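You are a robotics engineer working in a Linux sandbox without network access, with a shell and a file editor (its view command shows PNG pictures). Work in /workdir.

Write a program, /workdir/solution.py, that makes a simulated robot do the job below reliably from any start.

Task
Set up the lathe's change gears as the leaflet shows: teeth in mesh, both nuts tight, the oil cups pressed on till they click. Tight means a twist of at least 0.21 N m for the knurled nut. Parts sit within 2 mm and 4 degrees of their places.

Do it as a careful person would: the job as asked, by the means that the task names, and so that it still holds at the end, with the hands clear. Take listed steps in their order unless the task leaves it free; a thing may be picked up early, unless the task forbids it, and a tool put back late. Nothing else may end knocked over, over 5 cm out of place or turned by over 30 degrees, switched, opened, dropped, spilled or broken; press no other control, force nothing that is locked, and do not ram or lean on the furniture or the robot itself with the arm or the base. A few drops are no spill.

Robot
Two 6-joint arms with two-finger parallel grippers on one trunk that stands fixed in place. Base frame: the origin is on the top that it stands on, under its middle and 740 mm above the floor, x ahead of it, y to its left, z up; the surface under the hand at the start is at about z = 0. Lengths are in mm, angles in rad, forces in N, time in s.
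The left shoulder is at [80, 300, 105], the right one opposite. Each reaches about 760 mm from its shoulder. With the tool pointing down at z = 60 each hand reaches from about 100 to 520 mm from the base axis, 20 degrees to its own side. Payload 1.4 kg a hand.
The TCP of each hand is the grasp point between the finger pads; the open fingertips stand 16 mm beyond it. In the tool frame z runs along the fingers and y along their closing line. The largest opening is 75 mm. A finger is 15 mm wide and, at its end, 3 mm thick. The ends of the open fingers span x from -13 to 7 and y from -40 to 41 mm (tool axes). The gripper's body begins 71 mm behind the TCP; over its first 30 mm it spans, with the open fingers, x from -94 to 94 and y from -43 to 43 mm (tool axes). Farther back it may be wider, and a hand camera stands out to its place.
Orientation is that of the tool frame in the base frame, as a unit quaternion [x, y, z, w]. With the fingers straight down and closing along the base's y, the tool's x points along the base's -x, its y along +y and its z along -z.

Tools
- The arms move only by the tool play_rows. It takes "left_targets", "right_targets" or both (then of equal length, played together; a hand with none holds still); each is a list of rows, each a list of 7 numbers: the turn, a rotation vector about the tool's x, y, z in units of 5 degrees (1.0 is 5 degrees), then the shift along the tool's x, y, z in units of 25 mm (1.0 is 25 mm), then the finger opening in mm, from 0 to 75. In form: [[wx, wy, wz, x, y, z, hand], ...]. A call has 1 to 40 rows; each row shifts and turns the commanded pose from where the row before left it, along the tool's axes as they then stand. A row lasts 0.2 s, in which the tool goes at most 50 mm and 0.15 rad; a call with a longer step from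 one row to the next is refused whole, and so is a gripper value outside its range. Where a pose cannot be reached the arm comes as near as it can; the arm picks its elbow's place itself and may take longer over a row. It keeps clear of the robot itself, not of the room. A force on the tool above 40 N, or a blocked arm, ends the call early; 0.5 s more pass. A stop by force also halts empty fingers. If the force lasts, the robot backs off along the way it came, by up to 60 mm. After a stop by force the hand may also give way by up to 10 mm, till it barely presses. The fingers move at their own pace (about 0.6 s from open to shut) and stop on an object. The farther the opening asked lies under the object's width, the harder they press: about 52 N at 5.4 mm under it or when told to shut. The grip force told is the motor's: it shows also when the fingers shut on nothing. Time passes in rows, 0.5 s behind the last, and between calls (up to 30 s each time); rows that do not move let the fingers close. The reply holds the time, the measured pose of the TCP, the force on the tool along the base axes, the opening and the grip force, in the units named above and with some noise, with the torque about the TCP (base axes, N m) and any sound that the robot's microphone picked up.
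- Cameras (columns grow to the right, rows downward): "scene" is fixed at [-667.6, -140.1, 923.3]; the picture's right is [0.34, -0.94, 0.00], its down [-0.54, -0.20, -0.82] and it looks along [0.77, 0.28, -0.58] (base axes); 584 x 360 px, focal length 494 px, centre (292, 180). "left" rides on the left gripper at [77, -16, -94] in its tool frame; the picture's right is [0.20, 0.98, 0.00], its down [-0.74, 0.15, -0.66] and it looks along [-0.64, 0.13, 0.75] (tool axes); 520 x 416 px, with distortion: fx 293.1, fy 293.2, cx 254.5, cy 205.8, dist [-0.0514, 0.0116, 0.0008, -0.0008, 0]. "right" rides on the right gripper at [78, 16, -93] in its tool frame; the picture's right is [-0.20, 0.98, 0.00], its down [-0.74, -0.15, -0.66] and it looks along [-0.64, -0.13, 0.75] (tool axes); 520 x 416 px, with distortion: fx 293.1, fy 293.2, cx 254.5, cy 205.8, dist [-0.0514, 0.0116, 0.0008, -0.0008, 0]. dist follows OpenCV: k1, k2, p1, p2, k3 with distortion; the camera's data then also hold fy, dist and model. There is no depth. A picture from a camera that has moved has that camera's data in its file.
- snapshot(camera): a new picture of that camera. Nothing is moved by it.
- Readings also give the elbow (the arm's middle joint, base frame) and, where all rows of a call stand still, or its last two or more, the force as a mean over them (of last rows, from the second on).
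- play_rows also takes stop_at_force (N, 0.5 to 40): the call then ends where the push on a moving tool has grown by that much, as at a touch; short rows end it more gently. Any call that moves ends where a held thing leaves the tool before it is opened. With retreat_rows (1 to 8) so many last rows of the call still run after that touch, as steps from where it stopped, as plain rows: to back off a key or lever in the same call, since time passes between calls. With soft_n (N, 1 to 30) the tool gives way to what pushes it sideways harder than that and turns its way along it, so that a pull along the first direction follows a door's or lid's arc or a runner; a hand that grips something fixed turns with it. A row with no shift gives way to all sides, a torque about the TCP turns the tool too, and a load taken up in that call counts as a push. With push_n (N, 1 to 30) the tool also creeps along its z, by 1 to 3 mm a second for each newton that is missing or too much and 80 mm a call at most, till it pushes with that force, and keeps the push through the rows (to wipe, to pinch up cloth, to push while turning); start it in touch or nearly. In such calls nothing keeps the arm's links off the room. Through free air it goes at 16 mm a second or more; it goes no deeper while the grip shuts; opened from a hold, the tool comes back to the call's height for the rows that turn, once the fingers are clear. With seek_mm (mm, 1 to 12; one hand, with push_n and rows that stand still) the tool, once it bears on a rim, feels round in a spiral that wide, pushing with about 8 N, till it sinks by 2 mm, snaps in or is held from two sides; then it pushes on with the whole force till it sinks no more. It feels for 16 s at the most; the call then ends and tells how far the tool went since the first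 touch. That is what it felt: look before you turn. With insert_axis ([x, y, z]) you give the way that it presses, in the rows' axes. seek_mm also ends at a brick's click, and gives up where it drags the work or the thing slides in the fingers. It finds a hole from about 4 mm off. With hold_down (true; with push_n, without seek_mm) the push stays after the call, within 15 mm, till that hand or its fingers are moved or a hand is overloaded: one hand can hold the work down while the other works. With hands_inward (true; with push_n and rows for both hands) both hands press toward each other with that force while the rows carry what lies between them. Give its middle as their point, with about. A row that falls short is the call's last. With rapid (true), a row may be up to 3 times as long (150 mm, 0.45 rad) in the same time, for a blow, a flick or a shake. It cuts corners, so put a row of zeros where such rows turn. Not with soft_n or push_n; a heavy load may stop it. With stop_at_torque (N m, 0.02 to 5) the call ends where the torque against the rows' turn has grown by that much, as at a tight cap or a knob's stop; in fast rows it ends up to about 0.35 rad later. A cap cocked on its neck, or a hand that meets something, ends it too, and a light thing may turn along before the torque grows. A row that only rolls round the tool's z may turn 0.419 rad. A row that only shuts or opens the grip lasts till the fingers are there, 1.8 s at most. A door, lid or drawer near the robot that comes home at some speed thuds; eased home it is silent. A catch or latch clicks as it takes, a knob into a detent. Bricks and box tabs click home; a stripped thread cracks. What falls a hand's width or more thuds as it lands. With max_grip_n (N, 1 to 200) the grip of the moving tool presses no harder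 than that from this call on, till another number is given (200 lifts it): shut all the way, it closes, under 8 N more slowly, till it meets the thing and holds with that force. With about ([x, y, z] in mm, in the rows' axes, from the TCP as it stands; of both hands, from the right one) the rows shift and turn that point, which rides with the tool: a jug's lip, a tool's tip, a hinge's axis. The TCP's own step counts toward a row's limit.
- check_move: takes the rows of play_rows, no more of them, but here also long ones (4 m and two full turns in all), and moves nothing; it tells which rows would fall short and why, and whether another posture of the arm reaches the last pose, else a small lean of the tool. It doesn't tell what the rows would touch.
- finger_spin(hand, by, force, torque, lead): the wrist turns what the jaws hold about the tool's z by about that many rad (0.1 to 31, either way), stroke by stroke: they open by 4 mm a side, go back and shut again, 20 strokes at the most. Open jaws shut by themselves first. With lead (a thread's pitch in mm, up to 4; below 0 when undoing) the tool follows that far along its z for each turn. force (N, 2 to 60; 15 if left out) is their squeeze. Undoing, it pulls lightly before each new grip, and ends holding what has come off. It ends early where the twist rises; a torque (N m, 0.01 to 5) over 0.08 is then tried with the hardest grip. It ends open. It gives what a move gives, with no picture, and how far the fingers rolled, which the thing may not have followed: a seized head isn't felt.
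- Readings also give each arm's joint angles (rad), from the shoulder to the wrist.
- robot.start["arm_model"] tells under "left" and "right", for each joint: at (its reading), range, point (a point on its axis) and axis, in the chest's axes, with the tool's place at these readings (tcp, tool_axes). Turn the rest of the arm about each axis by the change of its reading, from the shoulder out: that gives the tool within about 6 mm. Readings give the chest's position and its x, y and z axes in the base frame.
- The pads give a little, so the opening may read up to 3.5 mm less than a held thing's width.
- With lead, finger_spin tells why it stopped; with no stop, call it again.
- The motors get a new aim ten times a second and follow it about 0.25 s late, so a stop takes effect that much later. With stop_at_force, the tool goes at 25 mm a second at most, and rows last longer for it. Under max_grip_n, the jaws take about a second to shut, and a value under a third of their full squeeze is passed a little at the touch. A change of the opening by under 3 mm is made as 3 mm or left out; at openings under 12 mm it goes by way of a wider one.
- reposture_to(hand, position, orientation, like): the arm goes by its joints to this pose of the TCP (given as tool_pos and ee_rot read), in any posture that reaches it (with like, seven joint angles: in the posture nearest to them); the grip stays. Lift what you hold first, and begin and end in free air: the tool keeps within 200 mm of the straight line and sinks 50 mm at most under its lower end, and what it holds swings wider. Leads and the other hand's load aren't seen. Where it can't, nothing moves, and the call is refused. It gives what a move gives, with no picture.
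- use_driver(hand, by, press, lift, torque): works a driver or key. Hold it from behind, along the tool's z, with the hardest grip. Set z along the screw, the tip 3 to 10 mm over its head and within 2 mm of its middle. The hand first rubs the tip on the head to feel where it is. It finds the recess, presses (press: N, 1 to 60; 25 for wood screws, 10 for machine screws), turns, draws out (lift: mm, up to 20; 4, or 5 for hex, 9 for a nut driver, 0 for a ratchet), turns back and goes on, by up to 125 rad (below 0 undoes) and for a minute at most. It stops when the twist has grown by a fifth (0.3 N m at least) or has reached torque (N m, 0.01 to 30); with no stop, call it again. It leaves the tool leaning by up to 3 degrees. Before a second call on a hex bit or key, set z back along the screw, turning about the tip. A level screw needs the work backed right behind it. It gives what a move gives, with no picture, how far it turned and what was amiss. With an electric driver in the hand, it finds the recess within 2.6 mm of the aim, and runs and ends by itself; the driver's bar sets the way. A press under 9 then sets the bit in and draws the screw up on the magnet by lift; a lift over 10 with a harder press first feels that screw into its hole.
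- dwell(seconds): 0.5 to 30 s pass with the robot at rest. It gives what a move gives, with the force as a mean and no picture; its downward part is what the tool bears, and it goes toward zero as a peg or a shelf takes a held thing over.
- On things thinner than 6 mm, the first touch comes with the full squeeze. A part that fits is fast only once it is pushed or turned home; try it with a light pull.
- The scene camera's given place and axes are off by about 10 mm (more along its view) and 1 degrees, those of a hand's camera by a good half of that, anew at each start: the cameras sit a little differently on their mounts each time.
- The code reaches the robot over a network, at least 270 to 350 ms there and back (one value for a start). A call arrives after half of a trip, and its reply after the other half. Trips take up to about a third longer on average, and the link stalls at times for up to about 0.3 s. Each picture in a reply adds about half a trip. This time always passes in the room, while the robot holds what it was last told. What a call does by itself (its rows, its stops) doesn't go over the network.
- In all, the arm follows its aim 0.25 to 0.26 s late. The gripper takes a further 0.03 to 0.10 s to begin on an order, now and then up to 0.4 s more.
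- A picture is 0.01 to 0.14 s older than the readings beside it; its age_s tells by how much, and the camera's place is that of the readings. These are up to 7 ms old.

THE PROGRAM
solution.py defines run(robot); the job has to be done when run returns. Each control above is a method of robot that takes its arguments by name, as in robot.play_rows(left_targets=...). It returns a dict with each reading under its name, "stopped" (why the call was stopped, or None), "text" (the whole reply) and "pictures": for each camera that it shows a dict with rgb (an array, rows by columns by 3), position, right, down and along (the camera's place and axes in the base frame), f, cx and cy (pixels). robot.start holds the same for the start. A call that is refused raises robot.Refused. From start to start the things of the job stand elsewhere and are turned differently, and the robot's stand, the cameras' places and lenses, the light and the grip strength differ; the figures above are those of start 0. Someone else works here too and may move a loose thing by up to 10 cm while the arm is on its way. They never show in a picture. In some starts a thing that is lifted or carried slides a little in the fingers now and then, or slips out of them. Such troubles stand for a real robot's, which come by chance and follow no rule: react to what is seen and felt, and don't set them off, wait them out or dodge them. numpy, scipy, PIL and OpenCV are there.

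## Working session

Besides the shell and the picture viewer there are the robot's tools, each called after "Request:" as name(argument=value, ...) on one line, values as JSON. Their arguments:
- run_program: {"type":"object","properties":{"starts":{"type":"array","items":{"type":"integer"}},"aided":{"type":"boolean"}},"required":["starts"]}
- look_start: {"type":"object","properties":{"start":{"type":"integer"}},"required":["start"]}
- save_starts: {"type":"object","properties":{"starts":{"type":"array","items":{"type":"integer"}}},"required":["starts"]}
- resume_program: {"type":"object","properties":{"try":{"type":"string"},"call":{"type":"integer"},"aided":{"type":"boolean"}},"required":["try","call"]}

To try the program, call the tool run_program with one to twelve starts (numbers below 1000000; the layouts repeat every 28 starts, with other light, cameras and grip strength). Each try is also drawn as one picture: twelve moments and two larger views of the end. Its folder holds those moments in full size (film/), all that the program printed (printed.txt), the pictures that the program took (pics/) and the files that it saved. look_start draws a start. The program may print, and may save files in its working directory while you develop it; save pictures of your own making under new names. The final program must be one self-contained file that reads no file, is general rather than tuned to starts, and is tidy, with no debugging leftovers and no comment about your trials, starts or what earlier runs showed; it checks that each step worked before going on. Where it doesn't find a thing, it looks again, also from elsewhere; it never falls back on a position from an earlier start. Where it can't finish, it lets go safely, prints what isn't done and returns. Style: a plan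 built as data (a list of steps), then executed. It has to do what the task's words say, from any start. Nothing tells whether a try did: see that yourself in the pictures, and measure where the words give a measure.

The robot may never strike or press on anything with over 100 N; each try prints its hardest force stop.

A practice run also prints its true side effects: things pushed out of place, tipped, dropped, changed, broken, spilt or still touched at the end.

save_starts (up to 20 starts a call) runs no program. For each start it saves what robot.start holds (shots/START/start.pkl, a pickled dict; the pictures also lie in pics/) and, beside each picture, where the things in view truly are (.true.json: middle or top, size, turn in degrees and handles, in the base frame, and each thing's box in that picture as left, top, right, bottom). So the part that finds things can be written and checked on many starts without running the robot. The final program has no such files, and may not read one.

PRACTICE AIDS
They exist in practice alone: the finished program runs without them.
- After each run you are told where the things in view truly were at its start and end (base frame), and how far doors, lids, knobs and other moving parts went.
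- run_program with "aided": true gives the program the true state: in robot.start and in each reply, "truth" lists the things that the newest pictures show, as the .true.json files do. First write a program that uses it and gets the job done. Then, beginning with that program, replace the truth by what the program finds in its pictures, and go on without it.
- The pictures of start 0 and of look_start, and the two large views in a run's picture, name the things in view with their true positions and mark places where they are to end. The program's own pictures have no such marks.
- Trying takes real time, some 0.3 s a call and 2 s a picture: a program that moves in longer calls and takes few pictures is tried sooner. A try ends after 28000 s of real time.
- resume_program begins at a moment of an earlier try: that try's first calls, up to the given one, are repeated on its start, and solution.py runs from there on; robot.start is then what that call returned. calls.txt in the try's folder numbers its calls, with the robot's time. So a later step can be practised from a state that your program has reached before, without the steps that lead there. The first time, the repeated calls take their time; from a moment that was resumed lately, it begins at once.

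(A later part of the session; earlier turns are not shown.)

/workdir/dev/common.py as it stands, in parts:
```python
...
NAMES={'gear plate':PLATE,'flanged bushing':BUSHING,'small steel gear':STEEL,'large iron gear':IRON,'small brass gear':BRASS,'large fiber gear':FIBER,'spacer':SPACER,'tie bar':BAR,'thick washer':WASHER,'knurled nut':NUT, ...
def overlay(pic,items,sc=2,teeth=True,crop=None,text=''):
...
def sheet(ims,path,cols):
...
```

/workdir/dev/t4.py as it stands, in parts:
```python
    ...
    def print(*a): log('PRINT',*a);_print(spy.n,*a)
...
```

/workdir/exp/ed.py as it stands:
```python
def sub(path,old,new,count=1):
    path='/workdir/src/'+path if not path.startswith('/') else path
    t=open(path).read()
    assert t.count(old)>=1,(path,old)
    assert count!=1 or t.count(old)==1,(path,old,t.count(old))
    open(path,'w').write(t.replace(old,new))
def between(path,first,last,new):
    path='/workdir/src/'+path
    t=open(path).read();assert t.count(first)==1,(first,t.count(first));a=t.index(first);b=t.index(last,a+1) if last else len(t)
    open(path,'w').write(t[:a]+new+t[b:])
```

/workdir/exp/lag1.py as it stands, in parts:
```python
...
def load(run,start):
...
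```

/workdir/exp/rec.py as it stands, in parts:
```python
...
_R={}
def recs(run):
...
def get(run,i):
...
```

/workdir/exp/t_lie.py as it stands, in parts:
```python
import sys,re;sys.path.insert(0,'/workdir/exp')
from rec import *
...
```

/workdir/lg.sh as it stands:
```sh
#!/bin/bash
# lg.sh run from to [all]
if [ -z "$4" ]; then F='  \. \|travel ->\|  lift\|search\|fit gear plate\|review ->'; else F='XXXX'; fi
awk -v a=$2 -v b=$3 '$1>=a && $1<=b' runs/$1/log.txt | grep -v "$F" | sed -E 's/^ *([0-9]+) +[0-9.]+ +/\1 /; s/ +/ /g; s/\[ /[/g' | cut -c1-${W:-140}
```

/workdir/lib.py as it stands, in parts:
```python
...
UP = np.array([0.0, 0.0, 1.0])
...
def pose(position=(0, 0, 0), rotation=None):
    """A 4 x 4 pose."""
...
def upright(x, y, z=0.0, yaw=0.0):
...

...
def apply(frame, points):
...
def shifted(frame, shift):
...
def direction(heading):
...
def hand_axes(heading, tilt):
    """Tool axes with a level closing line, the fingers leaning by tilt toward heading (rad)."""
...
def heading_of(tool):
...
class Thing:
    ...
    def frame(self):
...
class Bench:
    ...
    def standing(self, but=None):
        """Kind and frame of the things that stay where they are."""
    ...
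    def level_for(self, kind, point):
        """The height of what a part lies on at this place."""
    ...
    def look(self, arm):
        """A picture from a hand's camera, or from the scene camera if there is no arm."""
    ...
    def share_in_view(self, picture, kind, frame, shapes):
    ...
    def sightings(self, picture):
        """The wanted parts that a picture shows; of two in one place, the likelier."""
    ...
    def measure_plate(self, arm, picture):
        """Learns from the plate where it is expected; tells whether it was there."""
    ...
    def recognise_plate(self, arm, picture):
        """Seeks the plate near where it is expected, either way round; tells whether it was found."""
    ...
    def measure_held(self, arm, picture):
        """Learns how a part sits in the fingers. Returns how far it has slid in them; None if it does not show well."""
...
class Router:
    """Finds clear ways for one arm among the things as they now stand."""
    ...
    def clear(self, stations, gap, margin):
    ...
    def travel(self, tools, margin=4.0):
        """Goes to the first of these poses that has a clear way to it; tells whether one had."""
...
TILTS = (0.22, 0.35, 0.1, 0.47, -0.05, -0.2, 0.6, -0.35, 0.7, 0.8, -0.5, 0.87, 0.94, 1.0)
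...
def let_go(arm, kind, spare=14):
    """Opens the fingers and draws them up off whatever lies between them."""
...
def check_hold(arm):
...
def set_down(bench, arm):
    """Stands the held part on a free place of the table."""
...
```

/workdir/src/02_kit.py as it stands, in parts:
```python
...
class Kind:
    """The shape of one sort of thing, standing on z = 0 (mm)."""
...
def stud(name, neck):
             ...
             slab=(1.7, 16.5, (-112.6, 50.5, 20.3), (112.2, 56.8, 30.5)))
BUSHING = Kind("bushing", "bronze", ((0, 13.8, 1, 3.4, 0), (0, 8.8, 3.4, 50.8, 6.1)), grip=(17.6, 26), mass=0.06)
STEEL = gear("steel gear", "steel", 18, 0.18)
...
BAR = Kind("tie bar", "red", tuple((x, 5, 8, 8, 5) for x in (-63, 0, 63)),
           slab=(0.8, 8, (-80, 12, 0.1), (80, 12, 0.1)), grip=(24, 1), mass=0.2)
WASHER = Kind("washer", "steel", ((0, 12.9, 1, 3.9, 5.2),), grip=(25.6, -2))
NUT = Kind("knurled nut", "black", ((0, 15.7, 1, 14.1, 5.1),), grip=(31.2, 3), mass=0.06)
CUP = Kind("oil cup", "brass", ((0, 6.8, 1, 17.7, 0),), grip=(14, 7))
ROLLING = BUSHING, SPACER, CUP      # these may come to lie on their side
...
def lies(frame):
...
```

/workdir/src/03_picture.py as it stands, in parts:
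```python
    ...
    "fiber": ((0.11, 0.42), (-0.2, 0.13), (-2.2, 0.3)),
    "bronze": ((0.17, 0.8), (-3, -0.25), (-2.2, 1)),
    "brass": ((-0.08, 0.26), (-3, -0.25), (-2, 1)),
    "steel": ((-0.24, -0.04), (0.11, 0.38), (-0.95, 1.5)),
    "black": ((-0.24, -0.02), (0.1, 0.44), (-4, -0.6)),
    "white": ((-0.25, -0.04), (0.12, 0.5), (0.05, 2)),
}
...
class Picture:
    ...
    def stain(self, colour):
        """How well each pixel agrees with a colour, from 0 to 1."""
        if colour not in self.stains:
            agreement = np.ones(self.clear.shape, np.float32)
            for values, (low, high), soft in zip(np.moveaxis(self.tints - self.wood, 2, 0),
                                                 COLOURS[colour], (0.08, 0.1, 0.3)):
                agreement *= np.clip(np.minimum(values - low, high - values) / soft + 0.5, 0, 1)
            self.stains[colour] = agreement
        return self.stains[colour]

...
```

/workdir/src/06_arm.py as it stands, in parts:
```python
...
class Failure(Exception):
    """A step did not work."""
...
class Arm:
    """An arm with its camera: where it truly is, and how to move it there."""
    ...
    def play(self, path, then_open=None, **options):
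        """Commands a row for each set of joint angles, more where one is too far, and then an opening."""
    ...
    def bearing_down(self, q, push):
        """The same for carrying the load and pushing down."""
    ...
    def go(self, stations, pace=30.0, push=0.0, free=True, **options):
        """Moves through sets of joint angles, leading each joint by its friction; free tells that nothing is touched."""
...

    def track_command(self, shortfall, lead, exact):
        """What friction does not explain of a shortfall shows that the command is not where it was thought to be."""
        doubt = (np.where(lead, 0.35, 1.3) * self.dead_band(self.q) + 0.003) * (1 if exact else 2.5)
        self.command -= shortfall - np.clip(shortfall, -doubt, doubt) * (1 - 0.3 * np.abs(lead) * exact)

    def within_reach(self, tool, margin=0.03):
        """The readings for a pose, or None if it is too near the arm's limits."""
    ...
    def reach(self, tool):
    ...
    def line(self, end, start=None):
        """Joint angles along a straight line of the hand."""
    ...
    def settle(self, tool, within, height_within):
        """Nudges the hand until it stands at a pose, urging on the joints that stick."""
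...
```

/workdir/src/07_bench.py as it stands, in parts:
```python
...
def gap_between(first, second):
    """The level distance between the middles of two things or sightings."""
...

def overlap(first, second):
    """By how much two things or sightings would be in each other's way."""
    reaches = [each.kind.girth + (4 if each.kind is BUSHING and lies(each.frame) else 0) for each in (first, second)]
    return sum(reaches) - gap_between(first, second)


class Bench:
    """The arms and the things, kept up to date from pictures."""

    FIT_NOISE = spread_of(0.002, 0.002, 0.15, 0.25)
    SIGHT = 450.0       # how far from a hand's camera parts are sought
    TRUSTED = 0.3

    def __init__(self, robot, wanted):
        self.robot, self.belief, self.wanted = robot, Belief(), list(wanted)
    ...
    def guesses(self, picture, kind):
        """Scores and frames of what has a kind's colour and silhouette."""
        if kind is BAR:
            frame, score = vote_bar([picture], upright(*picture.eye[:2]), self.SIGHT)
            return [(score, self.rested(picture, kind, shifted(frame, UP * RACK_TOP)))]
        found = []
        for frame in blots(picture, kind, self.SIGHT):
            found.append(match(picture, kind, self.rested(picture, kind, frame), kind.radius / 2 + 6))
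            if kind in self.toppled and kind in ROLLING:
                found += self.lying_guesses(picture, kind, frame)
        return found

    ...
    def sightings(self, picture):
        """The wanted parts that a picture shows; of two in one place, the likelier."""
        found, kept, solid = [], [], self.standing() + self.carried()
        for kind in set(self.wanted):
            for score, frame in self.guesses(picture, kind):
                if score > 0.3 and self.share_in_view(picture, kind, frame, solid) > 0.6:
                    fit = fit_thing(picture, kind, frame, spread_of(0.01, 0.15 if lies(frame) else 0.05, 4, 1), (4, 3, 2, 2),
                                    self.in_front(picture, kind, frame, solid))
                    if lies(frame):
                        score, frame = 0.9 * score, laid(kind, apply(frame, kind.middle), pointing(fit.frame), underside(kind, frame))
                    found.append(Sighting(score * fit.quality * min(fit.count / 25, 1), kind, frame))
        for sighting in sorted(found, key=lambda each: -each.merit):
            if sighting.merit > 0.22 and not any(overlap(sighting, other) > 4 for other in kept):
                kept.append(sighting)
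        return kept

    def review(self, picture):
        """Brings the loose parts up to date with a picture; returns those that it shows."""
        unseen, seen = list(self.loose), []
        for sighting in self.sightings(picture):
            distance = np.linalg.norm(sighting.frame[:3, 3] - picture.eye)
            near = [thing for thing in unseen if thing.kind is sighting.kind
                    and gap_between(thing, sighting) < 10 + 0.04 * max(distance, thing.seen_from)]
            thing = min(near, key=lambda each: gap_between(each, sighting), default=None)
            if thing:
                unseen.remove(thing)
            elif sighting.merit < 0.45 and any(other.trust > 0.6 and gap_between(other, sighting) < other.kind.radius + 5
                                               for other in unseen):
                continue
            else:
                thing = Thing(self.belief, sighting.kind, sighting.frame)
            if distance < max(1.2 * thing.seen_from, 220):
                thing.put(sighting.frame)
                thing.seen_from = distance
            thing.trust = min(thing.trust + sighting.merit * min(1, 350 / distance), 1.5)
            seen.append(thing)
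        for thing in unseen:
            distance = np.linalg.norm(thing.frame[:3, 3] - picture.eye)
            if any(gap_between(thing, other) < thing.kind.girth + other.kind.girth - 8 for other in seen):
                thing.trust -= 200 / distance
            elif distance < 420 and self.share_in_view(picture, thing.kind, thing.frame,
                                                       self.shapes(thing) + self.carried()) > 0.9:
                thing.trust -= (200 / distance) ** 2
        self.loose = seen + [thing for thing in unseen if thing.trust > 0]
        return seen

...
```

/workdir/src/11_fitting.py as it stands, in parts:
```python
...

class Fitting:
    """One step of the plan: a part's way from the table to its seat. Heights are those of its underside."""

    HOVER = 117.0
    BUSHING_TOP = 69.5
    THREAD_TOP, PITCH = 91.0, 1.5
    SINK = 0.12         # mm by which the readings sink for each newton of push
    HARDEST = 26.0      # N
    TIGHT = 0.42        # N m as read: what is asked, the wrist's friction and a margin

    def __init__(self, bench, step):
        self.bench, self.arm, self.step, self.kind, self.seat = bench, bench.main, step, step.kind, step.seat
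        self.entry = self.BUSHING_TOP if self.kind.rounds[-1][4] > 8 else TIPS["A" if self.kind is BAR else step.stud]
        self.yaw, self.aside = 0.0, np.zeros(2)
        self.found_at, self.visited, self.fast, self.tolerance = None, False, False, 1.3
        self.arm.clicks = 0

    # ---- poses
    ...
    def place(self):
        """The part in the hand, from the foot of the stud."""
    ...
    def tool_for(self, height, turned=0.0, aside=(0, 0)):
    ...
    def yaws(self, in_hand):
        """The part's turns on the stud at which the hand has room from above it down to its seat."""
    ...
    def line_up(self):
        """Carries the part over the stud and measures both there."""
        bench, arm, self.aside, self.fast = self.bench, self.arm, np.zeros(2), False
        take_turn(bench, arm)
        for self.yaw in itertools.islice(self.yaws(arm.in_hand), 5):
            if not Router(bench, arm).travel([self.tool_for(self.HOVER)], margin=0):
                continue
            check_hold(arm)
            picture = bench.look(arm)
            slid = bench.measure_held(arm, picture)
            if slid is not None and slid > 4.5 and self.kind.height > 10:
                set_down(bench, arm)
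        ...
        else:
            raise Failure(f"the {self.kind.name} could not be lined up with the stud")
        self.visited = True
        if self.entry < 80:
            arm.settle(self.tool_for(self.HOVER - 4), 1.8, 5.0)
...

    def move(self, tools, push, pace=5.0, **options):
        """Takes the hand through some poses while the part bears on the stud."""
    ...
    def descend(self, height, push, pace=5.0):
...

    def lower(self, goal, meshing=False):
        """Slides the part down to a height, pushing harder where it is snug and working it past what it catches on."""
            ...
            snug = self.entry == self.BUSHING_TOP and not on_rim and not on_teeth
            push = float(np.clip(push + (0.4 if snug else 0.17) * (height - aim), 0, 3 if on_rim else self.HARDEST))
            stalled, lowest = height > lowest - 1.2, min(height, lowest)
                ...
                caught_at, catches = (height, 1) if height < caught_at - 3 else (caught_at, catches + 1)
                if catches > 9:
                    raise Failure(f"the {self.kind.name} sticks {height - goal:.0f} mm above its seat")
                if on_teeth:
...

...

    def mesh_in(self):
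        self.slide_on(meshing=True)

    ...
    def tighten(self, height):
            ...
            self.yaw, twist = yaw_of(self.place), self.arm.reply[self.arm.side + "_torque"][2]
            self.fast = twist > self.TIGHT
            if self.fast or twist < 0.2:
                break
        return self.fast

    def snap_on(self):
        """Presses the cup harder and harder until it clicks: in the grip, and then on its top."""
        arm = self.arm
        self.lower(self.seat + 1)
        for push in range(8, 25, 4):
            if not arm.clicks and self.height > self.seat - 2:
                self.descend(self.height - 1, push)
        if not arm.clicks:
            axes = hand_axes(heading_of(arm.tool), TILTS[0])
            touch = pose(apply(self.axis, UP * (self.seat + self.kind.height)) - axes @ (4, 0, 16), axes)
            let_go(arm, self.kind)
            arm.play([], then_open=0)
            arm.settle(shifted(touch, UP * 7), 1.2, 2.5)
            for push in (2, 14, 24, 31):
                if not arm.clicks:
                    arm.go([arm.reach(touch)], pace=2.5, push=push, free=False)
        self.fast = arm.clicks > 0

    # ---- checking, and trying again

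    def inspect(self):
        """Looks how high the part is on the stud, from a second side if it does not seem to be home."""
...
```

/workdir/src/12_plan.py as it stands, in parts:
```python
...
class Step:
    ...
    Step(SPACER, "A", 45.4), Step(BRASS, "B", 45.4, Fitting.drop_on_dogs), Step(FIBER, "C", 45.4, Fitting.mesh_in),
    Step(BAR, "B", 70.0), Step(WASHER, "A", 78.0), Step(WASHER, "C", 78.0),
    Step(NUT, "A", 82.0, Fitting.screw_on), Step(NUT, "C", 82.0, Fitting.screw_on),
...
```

```bash
cd /workdir; a=$(grep "===== oil cup B" runs/046_start15/log.txt | awk '{print $1}'); W=170 ./lg.sh 046_start15 $a $((a+48)) a | grep -v "look\|measure_part\|fit \|approach\|fetch\|travel\|review" | head -75; grep -h "heard" runs/046_start*/log.txt | grep -i snap | sed -E 's/ +/ /g' | cut -c1-150
```

```text
557 height_on_stud -> 95.35608867951986
557 inspect -> 95.35608867951986 seat 97.2 err [-89.7 150.8 96.5]
557 ===== oil cup B real 2640 cpu 57
557 search 
558 . 14 l [205.9 133.3 60.5] h-0.01 t-0.22 gap 37.7 F[-0.5 0.5 1.9] tz 0.03 
559 take_hold 
560 . 6 l [210.7 130.3 26.5] h-0.00 t-0.23 gap 37.7 F[0.8 0.9 3. ] tz 0.00 
561 . 2 l [208.6 130.9 23.6] h0.00 t-0.22 gap 37.7 F[0.3 1. 2.1] tz -0.01 
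562 . 2 l [208.3 130.8 22.5] h0.00 t-0.22 gap 37.7 F[-2.3 3. -1. ] tz 0.00 
563 . 2 l [208.7 129.9 24.5] h0.00 t-0.22 gap 37.7 F[-1. 1.3 -1.5] tz 0.01 
563 settle -> [0.3 0.5 0.4]
564 . 0 {'then_open': 0, 'max_grip_n': 200} l [208.4 129.7 24.6] h0.00 t-0.22 gap 13.7 F[-1.8 1.7 0.4] tz 0.03 
564 take_hold -> in_hand [3.5 0. 24.5] tilt 0.218 side -0.004
564 lift 
565 . 3 l [208.7 130.4 50.3] h0.00 t-0.22 gap 13.7 F[0.1 -0.2 -2.9] tz 0.00 
565 line_up 
566 . 13 l [376.8 178.8 139.2] h0.00 t-0.20 gap 13.7 F[-4.3 1.8 -2.8] tz -0.02 
567 measure_held -> 0.9 in_hand [2.7 -0.1 24. ] tilt 0.221 side -0.004 err [-140. 113. 115.]
568 . 5 l [379.4 175.4 119. ] h0.00 t-0.22 gap 13.7 F[6.1 -1.1 2.8] tz 0.01 
569 . 2 l [378.5 177.1 119.1] h0.00 t-0.22 gap 13.7 F[4.4 -1.6 0.9] tz 0.01 
569 settle -> [0.3 0. -0.5]
569 line_up -> None h 95.5 xy [-0.3 0.1] lean 0.1 yaw 2.94 push 0.0
569 lower 
570 . 4 l [378.5 176.9 113.6] h0.00 t-0.22 gap 13.7 F[2.2 -1.1 2.6] tz 0.03 
570 descend -> [88.5 0. 2.5] h 90.0 xy [-0.2 0.3] lean 0.0 yaw 2.94 push 0.0
571 . 4 l [378.5 176.7 107.7] h-0.00 t-0.22 gap 13.7 F[1.7 -0.5 2.2] tz 0.04 
571 descend -> [83. 0.3 2.5] h 84.1 xy [-0.1 0.4] lean 0.1 yaw 2.94 push 0.25710829187667716
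571 lower -> None h 84.1 xy [-0.1 0.4] lean 0.1 yaw 2.94 push 0.25710829187667716
572 . 2 l [378.3 176.7 107.3] h-0.00 t-0.22 gap 13.7 F[0.5 0.5 9.1] tz -0.03 
572 descend -> [83.1 8. ] h 84.7 xy [0. 0.3] lean 0.1 yaw 2.94 push 8
573 . 2 l [378.6 177.2 107.3] h0.00 t-0.22 gap 13.7 F[-0.1 -1. 9.3] tz -0.01 
573 descend -> [83.7 12. ] h 85.1 xy [-0.4 0.1] lean 0.1 yaw 2.94 push 12
574 . 2 l [378.5 177.2 107.4] h-0.00 t-0.22 gap 13.7 F[-3.4 -0.5 12.3] tz 0.05 
574 descend -> [84.1 16. ] h 85.7 xy [-0.3 -0. ] lean 0.2 yaw 2.94 push 16
575 . 2 l [378.2 177.1 107.2] h-0.00 t-0.22 gap 13.7 F[0.6 0.2 13.6] tz 0.03 
575 descend -> [84.7 20. ] h 85.9 xy [-0.1 -0.1] lean 0.1 yaw 2.94 push 20
576 . 2 l [378. 176.6 107.1] h0.00 t-0.22 gap 13.7 F[0.5 0.4 14.3] tz 0.03 
576 descend -> [84.9 24. ] h 86.4 xy [0.4 0.1] lean 0.2 yaw 2.94 push 24
576 let_go 
577 . 1 {'then_open': 28} l [378.6 176.4 105.5] h0.00 t-0.22 gap 27.8 F[-1.5 0. -0.7] tz -0.01 
577 lift 
578 . 5 l [379.1 176.2 140.1] h0.00 t-0.21 gap 27.8 F[-3.5 1.7 -2.1] tz -0.04 
579 . 0 {'then_open': 0} l [379.2 176.1 140.2] h0.00 t-0.21 gap 0.0 F[-1.8 0.7 -1.3] tz -0.02 
580 . 4 l [381.9 175.5 124.1] h-0.00 t-0.22 gap 0.0 F[4.6 -0.8 0.8] tz 0.02 
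580 settle -> [1. -0.3 0.3]
581 . 4 l [379.8 176.2 119.1] h0.00 t-0.22 gap 0.0 F[2. -0.1 5.5] tz -0.03 
582 . 3 l [378.5 176.7 118.1] h0.00 t-0.21 gap 0.0 F[0. -0.1 16.8] tz 0.02 
583 . 3 l [378.4 177.2 116.2] h-0.00 t-0.20 gap 0.0 F[-0.1 0.1 24. ] tz -0.01 
584 . 3 l [376.6 177.9 114. ] h-0.00 t-0.21 gap 0.0 F[1. 0.9 26. ] tz 0.00 
584 let_go 
585 . 1 {'then_open': 28} l [377.1 177.8 118.3] h-0.00 t-0.23 gap 28.1 F[0.7 -0.5 0.4] tz -0.02 
585 lift 
586 . 5 l [375.6 178.2 154.1] h-0.00 t-0.22 gap 28.1 F[-3.8 1.8 -2. ] tz -0.05 
586 lift 
587 . 2 l [375.4 178.4 156.1] h-0.00 t-0.23 gap 28.1 F[-0.7 0.9 -1. ] tz -0.03 
587 inspect 
588 height_on_stud -> 84.39774767782013
589 . 7 l [371.2 172.3 155. ] h0.71 t-0.23 gap 28.1 F[0.6 1.5 -0.3] tz -0.04 
590 height_on_stud -> 84.59303262534625
590 inspect -> 84.59303262534625 seat 83.0 err [-138.4 110.9 82.4]
590 take_again 
591 . 9 l [374.7 176.1 142.8] h0.01 t-0.22 gap 31.1 F[0.5 -0.4 2.3] tz 0.08 
591 take_hold 
592 . 6 l [379. 174.8 108.2] h0.00 t-0.22 gap 31.1 F[0.5 -1.4 2.2] tz 0.04 
593 . 2 l [379.1 174.9 108.2] h0.00 t-0.22 gap 31.1 F[-0.9 -0.8 0. ] tz 0.04 
594 . 2 l [379.3 175.4 108.3] h0.00 t-0.22 gap 31.1 F[0.2 -0.7 1.1] tz -0.01 
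594 settle -> [0.3 -1.1 -0. ]
595 . 0 {'then_open': 0, 'max_grip_n': 200} l [379.6 176.2 108.3] h0.00 t-0.22 gap 13.7 F[-0.6 -0.6 0.8] tz 0.03 
595 take_hold -> in_hand [4.3 -0. 23.7] tilt 0.224 side 0.002
595 take_again -> None h 84.6 xy [0.1 0. ] lean 0.0 yaw -0.00 push 0.0
595 lower 
595 lower -> None h 84.6 xy [0.1 0. ] lean 0.0 yaw -0.00 push 0.0
596 . 2 l [379.2 175.9 107.8] h0.00 t-0.22 gap 13.7 F[3.2 -0.6 11. ] tz -0.02 
596 descend -> [83.6 8. ] h 85.1 xy [0.6 0. ] lean 0.0 yaw -0.00 push 8
597 . 2 l [379.4 176.3 108. ] h0.00 t-0.22 gap 13.7 F[-1.5 0. 10.1] tz -0.03 
 473 1079.7 . 2 l [419.7 195.1 118.2] h-0.00 t-0.21 gap 13.9 F[-4.5 0.8 16.4] tz 0.01 heard: snap
 554 1200.7 . 2 l [374.3 150.3 104.9] h-0.00 t-0.21 gap 13.9 F[-3.3 2.6 19.6] tz 0.01 heard: snap
 578 1240.6 . 2 l [330.3 108.2 120.1] h-0.00 t-0.21 gap 13.7 F[-3.3 1.7 15.9] tz -0.03 heard: snap
 479 1102.3 . 2 l [333.1 243.7 119.8] h0.00 t-0.22 gap 13.7 F[-1.5 0.4 16.5] tz 0.01 heard: snap
 501 1135.2 . 2 l [287.6 200.3 105.7] h-0.00 t-0.21 gap 14.0 F[-2. -0.2 16.9] tz -0.01 heard: snap
 625 1315.1 . 2 l [244.2 154.9 121.1] h-0.01 t-0.21 gap 13.7 F[-1.8 1. 15.8] tz 0.02 heard: snap
 565 1271.4 . 2 l [403.6 249.9 117.3] h-0.00 t-0.20 gap 13.7 F[-3. 1.6 20.2] tz -0.04 heard: snap
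 586 1304.9 . 2 l [361.7 201.6 104.8] h-0.00 t-0.35 gap 13.7 F[-2.7 1.6 13.9] tz -0.04 heard: snap
 603 1332.4 . 2 l [322.6 153.6 121.3] h0.00 t-0.22 gap 13.7 F[-3. 2.3 12.2] tz -0.01 heard: snap
 474 1101.6 . 2 l [438.8 231.4 116.3] h0.00 t-0.21 gap 13.8 F[-4.6 -0.8 19.8] tz 0.06 heard: snap
 500 1145.8 . 2 l [381.2 199.9 99.9] h0.00 t-0.44 gap 13.8 F[-6.6 2.1 20.2] tz 0.04 heard: snap
 523 1182.8 . 1 {'then_open': 28} l [330.1 170.3 119.2] h-0.00 t-0.22 gap 27.6 F[ 0.2 -0.5 -1.2] tz 0.01 heard: snap
 553 1182.4 . 2 l [428.5 216.3 121.6] h-0.00 t-0.22 gap 13.7 F[-3.2 1.9 15.9] tz -0.02 heard: snap
 494 1144.4 . 2 l [436.4 212.6 115.7] h0.00 t-0.20 gap 13.5 F[-3.5 0. 20.8] tz -0.02 heard: snap
 514 1176.0 . 2 l [390.6 169.4 105.7] h-0.00 t-0.21 gap 13.8 F[-3.7 1.6 20.2] tz 0.04 heard: snap
 534 1210.0 . 2 l [343.8 126.6 116.2] h-0.00 t-0.45 gap 13.8 F[-5.2 3.2 18. ] tz 0.02 heard: snap
```

```bash
cd /workdir; cat > /tmp/e1.py <<'EOF'
import sys;sys.path.insert(0,'/workdir/exp')
from ed import *
sub('06_arm.py','''    def track_command(self, shortfall''','''    def lean(self, q, push):
        """Presses down with a force (N) on what the hand touches at these joint angles."""
        self.push = push
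        self.play([q + self.bearing_down(q, push)] * 2)

    def track_command(self, shortfall''')
between('11_fitting.py','    def snap_on(self):','    # ---- checking, and trying again','''    def snap_on(self):
        """Presses the cup harder and harder until it clicks: in the grip, and then on its top."""
        arm = self.arm
        self.lower(self.seat + 1)
        touch = arm.reach(self.tool_for(self.height - 2))
        for push in (8, 14, 19, 23, 27):
            if not arm.clicks and self.height > self.seat - 2:
                arm.lean(touch, push)
        if not arm.clicks:
            axes = hand_axes(heading_of(arm.tool), TILTS[0])
            top = pose(apply(self.axis, UP * (self.seat + self.kind.height)) - axes @ (4, 0, 16), axes)
            let_go(arm, self.kind)
            arm.play([], then_open=0)
            arm.settle(shifted(top, UP * 7), 1.2, 2.5)
            arm.go([arm.reach(top)], pace=2.5, push=2, free=False)
            for push in (10, 18, 25, 30, 35):
                if not arm.clicks:
                    arm.lean(arm.reach(top), push)
        self.fast = arm.clicks > 0

''')
sub('11_fitting.py','''    TIGHT = 0.42        # N m as read: what is asked, the wrist's friction and a margin
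''','''    TIGHT = 0.36        # N m as read: what is asked, the wrist's friction and a margin
''')
sub('11_fitting.py','''        self.found_at, self.visited, self.fast, self.tolerance = None, False, False, 1.3
''','''        self.found_at, self.visited, self.fast = None, False, False
        self.tolerance, self.extra_twist = 1.3, 0.06
''')
sub('11_fitting.py','''            self.fast = twist > self.TIGHT
            if self.fast or twist < 0.2:
                break
        return self.fast''','''            self.fast = twist > self.TIGHT + self.extra_twist
            if self.fast or twist < 0.2:
                break
        else:
            self.extra_twist = max(self.extra_twist - 0.02, 0)      # the pads slip before they give that much
        return self.fast''')
sub('11_fitting.py','''    THREAD_TOP, PITCH = 91.0, 1.5
''','''    SHOULDER, THREAD_TOP, PITCH = 89.6, 91.0, 1.5
''')
sub('11_fitting.py','''    def mesh_in(self):''','''    def ease_on(self):
        """Shuffles the bar over the shoulders of the threads; pushed against one, it would turn in the fingers."""
        self.lower(self.SHOULDER + 2.5)
        height = self.SHOULDER - 4
        for number in range(8):
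            self.descend(height, push=0, pace=2.5)
            if self.height < height + 2:
                break
            strokes = [(0.014 * (k % 3 - 1), (2 + number / 3) * direction(1.57 + 2.6 * k + number)[:2]) for k in range(6)]
            self.move([self.tool_for(height, *stroke) for stroke in strokes], push=0, pace=2.5)
        try:
            self.lower(self.seat, hardest=10, patience=5)
        except Stuck:
            self.arm.go(self.arm.line(self.tool_for(self.HOVER)), pace=5, free=False)
            set_down(self.bench, self.arm)
            raise
        self.descend(self.height - 4, push=6)

    def mesh_in(self):''')
sub('11_fitting.py','''    def lower(self, goal, meshing=False):''','''    def lower(self, goal, meshing=False, hardest=HARDEST, patience=9):''')
sub('11_fitting.py','''3 if on_rim else self.HARDEST))''','''3 if on_rim else hardest))''')
sub('11_fitting.py','''                if catches > 9:
                    raise Failure(''','''                if catches > patience:
                    raise Stuck(''')
sub('11_fitting.py','''class Fitting:
''','''class Stuck(Failure):
    """A part goes no farther down its stud."""


class Fitting:
''')
between('11_fitting.py','        for self.yaw in itertools.islice(self.yaws(arm.in_hand), 5):','        self.visited = True\n        if self.entry','''        asides = [(0, across) for across in ((0, 40, -40) if self.kind.slab else (0,))]
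        for self.yaw, aside in itertools.islice(itertools.product(self.yaws(arm.in_hand), asides), 6):
            if not Router(bench, arm).travel([self.tool_for(self.HOVER, aside=aside)], margin=0):
                continue
            check_hold(arm)
            picture = bench.look(arm)
            slid = bench.measure_held(arm, picture)
            if slid is not None and slid > 4.5 and self.kind.height > 10:
                set_down(bench, arm)
                raise Failure(f"the {self.kind.name} slid in the fingers")
            if slid is not None and (bench.measure_plate(arm, picture) or bench.recognise_plate(arm, picture)):
                if np.linalg.norm(self.place[:2, 3] - aside) < 15 and arm.within_reach(self.tool_for(self.seat)) is not None:
                    break
        else:
            raise Failure(f"the {self.kind.name} could not be lined up with the stud")
        if any(aside):
            arm.go(arm.line(self.tool_for(self.HOVER)), pace=15)
''')
sub('12_plan.py','Step(BAR, "B", 70.0), Step(WASHER','Step(BAR, "B", 70.0, Fitting.ease_on), Step(WASHER')
EOF
python /tmp/e1.py; python build.py; cat build.py
```

```text
2117 lines
import glob,sys
parts=sorted(glob.glob('/workdir/src/*.py'))
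text=''.join(open(p).read() for p in parts)
open('/workdir/lib.py','w').write(text)
open('/workdir/solution.py','w').write(text+''.join('\n\n'+open(p).read() for p in sys.argv[1:]))
print(len(text.splitlines()),'lines')
```

```bash
cd /workdir; cat > /tmp/e2.py <<'EOF'
import sys;sys.path.insert(0,'/workdir/exp')
from ed import *
between('11_fitting.py','''        for number in range(8):
            self.descend(height, push=0, pace=2.5)''','''        try:
            self.lower(self.seat, hardest''','''        for number in range(9):
            if self.height < height + 2:
                break
            strokes = [(0.014 * (k % 3 - 1), (2 + number / 3) * direction(2.6 * k + number)[:2]) for k in range(5) if number]
            self.move([self.tool_for(height, *stroke) for stroke in strokes] + [self.tool_for(height)], push=0, pace=2.5)
''')
sub('02_kit.py','((0, 13.8, 1, 3.4, 0), (0, 8.8','((0, 13.8, 1, 3.4, 6.1), (0, 8.8')
sub('03_picture.py','"bronze": ((0.17, 0.8)','"bronze": ((0.13, 0.8)')
sub('03_picture.py','''    "white":''','''    "grey": ((-0.24, -0.02), (0.1, 0.44), (-4, -0.05)),
    "white":''')
sub('02_kit.py','NUT = Kind("knurled nut", "black"','NUT = Kind("knurled nut", "grey"')
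sub('03_picture.py','''            self.stains[colour] = agreement
''','''            if colour in ("bronze", "brass"):       # bridges the streaks of glare on them
                agreement = cv2.morphologyEx(agreement, cv2.MORPH_CLOSE, cv2.getStructuringElement(cv2.MORPH_ELLIPSE, (11, 11)))
            self.stains[colour] = agreement
''')
EOF
python /tmp/e2.py; python build.py; python exp/t_lie.py
```

```text
2119 lines
6 16 bush 96 100.0 -> ['oil  U 0.72 [-1. 40. -3.]', 'bush L18 0.61 [-4. -1. -0.]', 'oil  L109 0.27 [22.  7. -5.]'] | other lying ['oil  L79 0.36 4150'] 2.4s
6 17 bush 96 100.0 -> ['oil  U 0.71 [ 0. 40. -3.]', 'bush L18 0.67 [-3. -2. -0.]'] | other lying ['oil  L152 0.30 2490', 'oil  L176 0.27 3490'] 1.9s
6 21 oil  0 -14.0 -> ['oil  U 0.62 [-1. -1. -0.]'] | other lying ['bush L18 0.61 19396', 'oil  L116 0.24 2440'] 1.9s
6 23 spac 90 37.0 -> ['spac L127 0.65 [-2. -1. -0.]'] | other lying ['bush L18 0.58 35696', 'oil  L106 0.26 3980', 'oil  L113 0.26 4290', 'oil  L149 0.24 4550', 'oil  L-178 0.23 4070'] 2.0s
6 24 spac 90 37.0 -> ['spac L126 0.53 [-0. -1. -0.]'] | other lying ['bush L19 0.51 30396'] 0.9s
6 27 oil  88 -78.0 -> ['oil  L-166 0.76 [-0. -1. -0.]'] | other lying ['bush L18 0.71 25896', 'bush L-80 0.57 25996'] 1.6s
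6 28 oil  88 -78.0 -> ['oil  L-165 0.73 [-0. -1. -0.]', 'oil  L-163 0.24 [40. -7. -0.]'] | other lying ['bush L-79 0.33 17696'] 2.6s
6 39 spac 90 -38.0 -> ['spac L52 0.54 [-1. -1. -0.]'] | other lying [] 0.6s
6 43 oil  0 70.0 -> ['oil  U 0.65 [-2. -1. -0.]', 'spac L127 0.62 [-37.  12.   5.]'] | other lying ['bush L-96 0.64 36096', 'oil  L-162 0.63 3520', 'bush L18 0.60 33296', 'oil  L-157 0.25 3760'] 2.4s
6 44 oil  0 70.0 -> ['oil  U 0.66 [-2. -0. -0.]', 'spac L128 0.58 [-37.  13.   5.]'] | other lying ['oil  L-161 0.63 3330'] 1.1s
7 16 bush 96 100.0 -> ['bush L-123 0.60 [-2. -1.  1.]', 'oil  L160 0.25 [15. 20. -4.]'] | other lying ['oil  L-74 0.28 5090', 'oil  L-65 0.26 3630'] 1.9s
7 17 bush 96 100.0 -> ['bush L-124 0.53 [-1.  0.  1.]', 'oil  L142 0.23 [-12. -18.  -4.]'] | other lying ['oil  L154 0.22 4000'] 2.4s
7 19 oil  88 58.0 -> ['oil  L149 0.52 [-2. -1. -0.]'] | other lying ['oil  L-69 0.33 34588', 'bush L-129 0.31 27896', 'oil  L153 0.25 29388'] 1.4s
7 20 oil  88 58.0 -> ['oil  L152 0.52 [-1. -0. -0.]'] | other lying [] 1.0s
7 22 spac 180 177.0 -> ['spac U 0.87 [-2. -1. -0.]'] | other lying ['bush L-123 0.57 34696', 'oil  L153 0.54 33288', 'oil  L126 0.32 47088', 'oil  L168 0.23 33688'] 1.8s
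7 23 spac 180 177.0 -> ['spac U 0.82 [-1.  0. -0.]'] | other lying ['oil  L147 0.62 30088', 'bush L-124 0.57 27496'] 2.1s
7 25 bush 0 23.0 -> ['bush U 0.79 [-3. -1. -1.]'] | other lying ['bush L-124 0.62 29096', 'oil  L172 0.29 30888'] 1.6s
7 26 bush 0 23.0 -> ['bush U 0.60 [-3.  0. -1.]'] | other lying ['oil  L151 0.63 30588'] 1.8s
7 34 spac 0 -100.0 -> ['spac U 0.83 [-2. -2. -0.]'] | other lying [] 0.7s
7 35 spac 0 -100.0 -> ['spac U 0.79 [-1. -1. -0.]'] | other lying [] 0.7s
7 46 bush 96 -90.0 -> ['bush L-15 0.71 [-4. -1. -0.]'] | other lying [] 1.0s
7 47 bush 96 -90.0 -> ['bush L-12 0.42 [-2. -4. -0.]'] | other lying ['bush L104 0.24 18496'] 1.4s
8 16 bush 96 -142.0 -> ['bush U 0.61 [ 2. 28. 13.]', 'oil  L124 0.33 [-11.  13.  -5.]'] | other lying ['oil  L-68 0.37 2820'] 1.4s
8 17 bush 96 -142.0 -> ['bush L122 0.45 [-2. -1. -0.]'] | other lying [] 1.7s
8 22 spac 180 -53.0 -> ['spac U 0.83 [-1. -1. -0.]'] | other lying [] 1.2s
8 23 spac 180 -53.0 -> ['spac U 0.83 [-2. -0. -0.]'] | other lying ['oil  L125 0.29 3440', 'oil  L129 0.28 4470'] 2.6s
8 26 bush 96 52.0 -> ['bush L141 0.54 [-1. -1. -0.]'] | other lying [] 0.9s
8 27 bush 96 52.0 -> ['knur U 0.62 [24. 12. -5.]', 'oil  L-147 0.29 [ 23. -24.  -5.]', 'oil  L53 0.25 [-16.  11.  -5.]'] | other lying ['oil  L45 0.26 3070'] 1.4s
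8 29 oil  88 28.0 -> ['oil  L124 0.70 [-2. -2. -0.]'] | other lying [] 0.6s
8 30 oil  88 28.0 -> ['oil  L125 0.64 [-1. -1. -0.]'] | other lying [] 0.6s
8 39 spac 90 74.0 -> ['spac L162 0.59 [-1. -2. -0.]', 'oil  L75 0.28 [-13.  17.  -7.]'] | other lying ['oil  L122 0.63 34588', 'oil  L40 0.23 2300'] 1.0s
8 40 spac 90 74.0 -> ['spac L165 0.60 [-1. -2. -0.]'] | other lying [] 1.8s
8 42 oil  0 18.0 -> ['oil  U 0.70 [-2. -1. -0.]'] | other lying ['bush L123 0.48 29596', 'oil  L116 0.41 3410', 'oil  L-156 0.22 3070'] 1.9s
8 43 oil  0 18.0 -> ['oil  U 0.70 [-2. -1. -0.]'] | other lying ['bush L118 0.38 22296', 'oil  L-144 0.22 2440'] 1.5s
```

View /workdir/view/r.png

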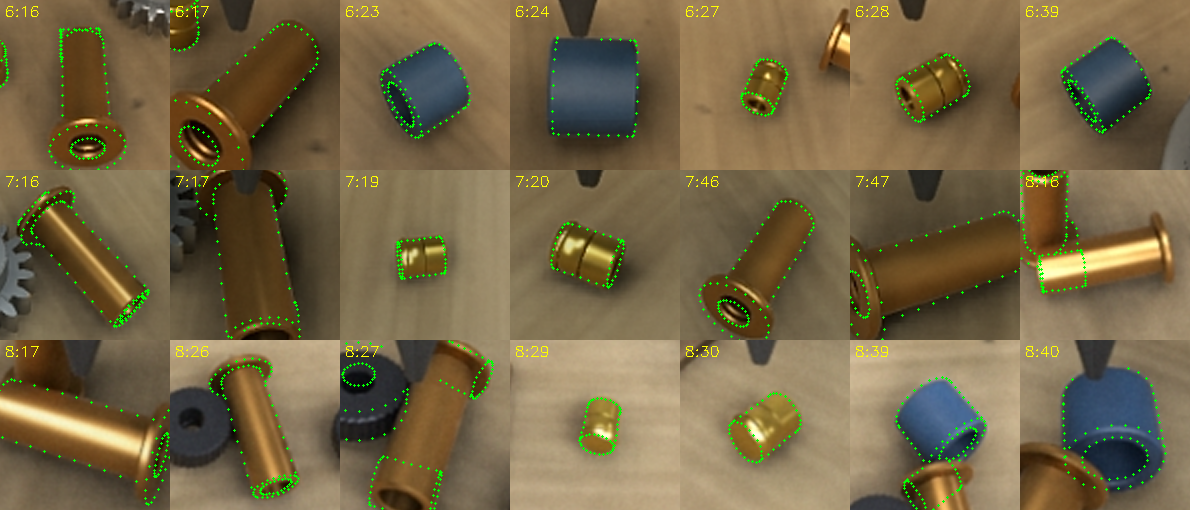

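```bash
cd /workdir; cat > /tmp/e3.py <<'EOF'
import sys;sys.path.insert(0,'/workdir/exp')
from ed import *
sub('03_picture.py','''    "steel":''','''    "gleam": ((-0.08, 0.8), (-3, -0.17), (0.0, 2)),
    "steel":''')
sub('03_picture.py','''            if colour in ("bronze", "brass"):       # bridges the streaks of glare on them
                agreement = cv2.morphologyEx(agreement, cv2.MORPH_CLOSE, cv2.getStructuringElement(cv2.MORPH_ELLIPSE, (11, 11)))
''','''            if colour in ("bronze", "brass"):       # with the streaks of glare on them
                agreement = cv2.morphologyEx(np.maximum(agreement, self.stain("gleam")), cv2.MORPH_CLOSE,
                                             cv2.getStructuringElement(cv2.MORPH_ELLIPSE, (11, 11)))
''')
between('07_bench.py','def overlap(first, second):','class Bench:','''def footprint(thing):
    """The middles and the radius of circles that a thing or a sighting covers on the table."""
    kind = thing.kind
    if not lies(thing.frame):
        return apply(thing.frame, [kind.middle])[:, :2], kind.girth
    radius = min(kind.rounds[-1][1], kind.height / 2)
    return apply(thing.frame, np.outer(np.linspace(radius, kind.height - radius, 3), UP))[:, :2], radius


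def overlap(first, second):
    """By how much two things or sightings would be in each other's way."""
    (these, this), (those, that) = footprint(first), footprint(second)
    return this + that - np.linalg.norm(these[:, None] - those, axis=2).min()


''')
sub('07_bench.py','''            if sighting.merit > 0.22 and not any(''','''            if sighting.merit > (0.35 if lies(sighting.frame) else 0.22) and not any(''')
sub('07_bench.py','''            if kind in self.toppled and kind in ROLLING:''','''            if kind in self.toppled and kind in ROLLING and np.linalg.norm(frame[:3, 3] - picture.eye) < 360:''')
sub('07_bench.py','''            if any(gap_between(thing, other) < thing.kind.girth + other.kind.girth - 8 for other in seen):''','''            if any(overlap(thing, other) > 8 for other in seen):''')
EOF
python /tmp/e3.py; python build.py; python exp/t_lie.py | cut -c1-170
```

```text
2130 lines
6 16 bush 96 100.0 -> ['oil  U 0.72 [-1. 40. -3.]', 'bush L18 0.61 [-4. -1. -0.]'] | other lying [] 1.9s
6 17 bush 96 100.0 -> ['oil  U 0.71 [ 0. 40. -3.]', 'bush L18 0.67 [-3. -2. -0.]'] | other lying [] 1.7s
6 21 oil  0 -14.0 -> ['oil  U 0.62 [-1. -1. -0.]'] | other lying ['bush L18 0.61 19396'] 1.9s
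6 23 spac 90 37.0 -> ['spac L127 0.65 [-2. -1. -0.]'] | other lying ['bush L18 0.58 35696'] 1.2s
6 24 spac 90 37.0 -> ['spac L126 0.53 [-0. -1. -0.]'] | other lying ['bush L19 0.51 30396'] 0.9s
6 27 oil  88 -78.0 -> ['oil  L-166 0.76 [-0. -1. -0.]'] | other lying ['bush L18 0.71 25896', 'bush L-80 0.64 25996'] 1.7s
6 28 oil  88 -78.0 -> ['oil  L-165 0.73 [-0. -1. -0.]'] | other lying ['bush L-81 0.39 17896'] 2.1s
6 39 spac 90 -38.0 -> ['spac L52 0.54 [-1. -1. -0.]'] | other lying [] 0.6s
6 43 oil  0 70.0 -> ['oil  U 0.65 [-2. -1. -0.]', 'spac L127 0.62 [-37.  12.   5.]'] | other lying ['bush L-96 0.64 36096', 'oil  L-162 0.63 3520', 'bush L18 0.60 33296']
6 44 oil  0 70.0 -> ['oil  U 0.66 [-2. -0. -0.]', 'spac L128 0.58 [-37.  13.   5.]'] | other lying ['oil  L-161 0.62 3330'] 1.1s
7 16 bush 96 100.0 -> ['bush L-123 0.60 [-2. -1.  1.]'] | other lying [] 1.7s
7 17 bush 96 100.0 -> ['bush L-124 0.53 [-1.  0.  1.]'] | other lying [] 2.2s
7 19 oil  88 58.0 -> ['oil  L149 0.52 [-2. -1. -0.]'] | other lying [] 1.1s
7 20 oil  88 58.0 -> ['oil  L152 0.52 [-1. -0. -0.]'] | other lying [] 1.1s
7 22 spac 180 177.0 -> ['spac U 0.87 [-2. -1. -0.]'] | other lying ['bush L-123 0.57 34696', 'oil  L153 0.54 33288'] 1.1s
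7 23 spac 180 177.0 -> ['spac U 0.82 [-1.  0. -0.]'] | other lying ['oil  L148 0.63 30088', 'bush L-124 0.57 27496'] 1.5s
7 25 bush 0 23.0 -> ['bush U 0.79 [-3. -1. -1.]'] | other lying ['bush L-124 0.62 29096'] 1.6s
7 26 bush 0 23.0 -> ['bush U 0.60 [-3.  0. -1.]'] | other lying ['oil  L151 0.62 30588'] 1.6s
7 34 spac 0 -100.0 -> ['spac U 0.83 [-2. -2. -0.]'] | other lying [] 0.8s
7 35 spac 0 -100.0 -> ['spac U 0.79 [-1. -1. -0.]'] | other lying [] 0.9s
7 46 bush 96 -90.0 -> ['bush L-15 0.71 [-4. -1. -0.]'] | other lying [] 1.1s
7 47 bush 96 -90.0 -> ['bush L-12 0.42 [-2. -4. -0.]'] | other lying [] 1.3s
8 16 bush 96 -142.0 -> ['bush U 0.55 [ 2. 28. 13.]', 'bush L123 0.46 [-3. -1. -0.]'] | other lying ['oil  L-68 0.37 2820'] 1.7s
8 17 bush 96 -142.0 -> ['bush L123 0.47 [-2.  0. -0.]'] | other lying [] 1.9s
8 22 spac 180 -53.0 -> ['spac U 0.83 [-1. -1. -0.]'] | other lying [] 1.0s
8 23 spac 180 -53.0 -> ['spac U 0.83 [-2. -0. -0.]'] | other lying [] 1.2s
8 26 bush 96 52.0 -> ['bush L141 0.54 [-1. -1. -0.]', 'knur U 0.54 [21. 13. -5.]'] | other lying [] 1.2s
8 27 bush 96 52.0 -> ['knur U 0.62 [24. 12. -5.]', 'bush L142 0.54 [-1. -0. -0.]'] | other lying [] 1.7s
8 29 oil  88 28.0 -> ['oil  L124 0.69 [-2. -2. -0.]'] | other lying [] 0.5s
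8 30 oil  88 28.0 -> ['oil  L125 0.64 [-1. -1. -0.]'] | other lying [] 0.8s
8 39 spac 90 74.0 -> ['spac L162 0.59 [-1. -2. -0.]', 'bush L141 0.42 [-31.  32.  -2.]'] | other lying ['oil  L122 0.63 34588'] 1.1s
8 40 spac 90 74.0 -> ['spac L165 0.60 [-1. -2. -0.]'] | other lying [] 1.2s
8 42 oil  0 18.0 -> ['oil  U 0.70 [-2. -1. -0.]'] | other lying ['bush L123 0.54 29496', 'oil  L116 0.41 3410'] 2.0s
8 43 oil  0 18.0 -> ['oil  U 0.70 [-2. -1. -0.]'] | other lying ['bush L118 0.38 22296'] 1.8s
```

```bash
cd /workdir; cat > exp/t_det7.py <<'EOF'
import sys,re,collections;sys.path.insert(0,'/workdir/exp')
from rec import *
ALL=pickle.load(open('/workdir/allt.pkl','rb'))
C=collections.Counter();ims=[];step=int(sys.argv[1])
for run in sys.argv[2:]:
    n=int(run.split('start')[1])%28;R=recs(run)
    for i in range(6,len(R),step):
        b,arm,p,e=get(run,i)
        if arm is None or arm.held or b.rack is None or not e['truth']: continue
        b.toppled=set();b.measure_plate(arm,p);S=b.sightings(p);T=[t for t in e['truth'] if NAMES.get(t['name']) in b.wanted]
        c=lambda t:np.array(t['centre'],float);m=lambda s:apply(s.frame,s.kind.middle)
        for t in T:
            k=NAMES[t['name']]
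            if c(t)[2]>27 or k is BAR or b.level_for(k,c(t))>16 or t['tilt']>20: continue
            fr=upright(*c(t)[:2],15*(k is WASHER));d=np.linalg.norm(c(t)-p.eye)
            if d<330 and b.share_in_view(p,k,fr,b.standing())>.9:
                hit=any(s.kind is k and np.linalg.norm((m(s)-c(t))[:2])<14 for s in S);C[k.name,'hit' if hit else 'miss']+=1
                if not hit: ims.append(overlay(p,[(s.kind,s.frame) for s in S],sc=1.5,crop=(c(t),60),text=f"M{run[9:]}:{i} {k.name[:4]}"))
        for s in S:
            if not any(NAMES.get(t['name']) is s.kind and np.linalg.norm((m(s)-c(t))[:2])<22 for t in e['truth']+list(ALL[n].values())):
                C[s.kind.name,'false' if s.merit>.3 else 'weak']+=1
                if s.merit>.3: ims.append(overlay(p,[(s.kind,s.frame)],sc=1.5,crop=(m(s),60),text=f"F{run[9:]}:{i} {s.kind.name[:3]}{s.merit:.1f}"))
    _R.clear() if 0 else None
    import rec;rec._R.clear()
for k in sorted({k for k,_ in C}): print(k,{w:C[k,w] for w in('hit','miss','false','weak')})
print(len(ims));sheet(ims[:80],'/workdir/view/r.png',10)
EOF
time python exp/t_det7.py 3 046_start{1,10,11,12,14,15,18,19}
```

```text
brass gear {'hit': 13, 'miss': 0, 'false': 0, 'weak': 0}
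bushing {'hit': 13, 'miss': 0, 'false': 0, 'weak': 0}
fiber gear {'hit': 9, 'miss': 0, 'false': 1, 'weak': 0}
iron gear {'hit': 11, 'miss': 0, 'false': 0, 'weak': 0}
knurled nut {'hit': 32, 'miss': 0, 'false': 10, 'weak': 16}
oil cup {'hit': 43, 'miss': 0, 'false': 167, 'weak': 37}
spacer {'hit': 28, 'miss': 0, 'false': 0, 'weak': 0}
steel gear {'hit': 5, 'miss': 0, 'false': 0, 'weak': 0}
tie bar {'hit': 0, 'miss': 0, 'false': 1, 'weak': 0}
washer {'hit': 46, 'miss': 0, 'false': 2, 'weak': 0}
181
real	1m54.365s
user	2m13.554s
sys	0m1.338s
```

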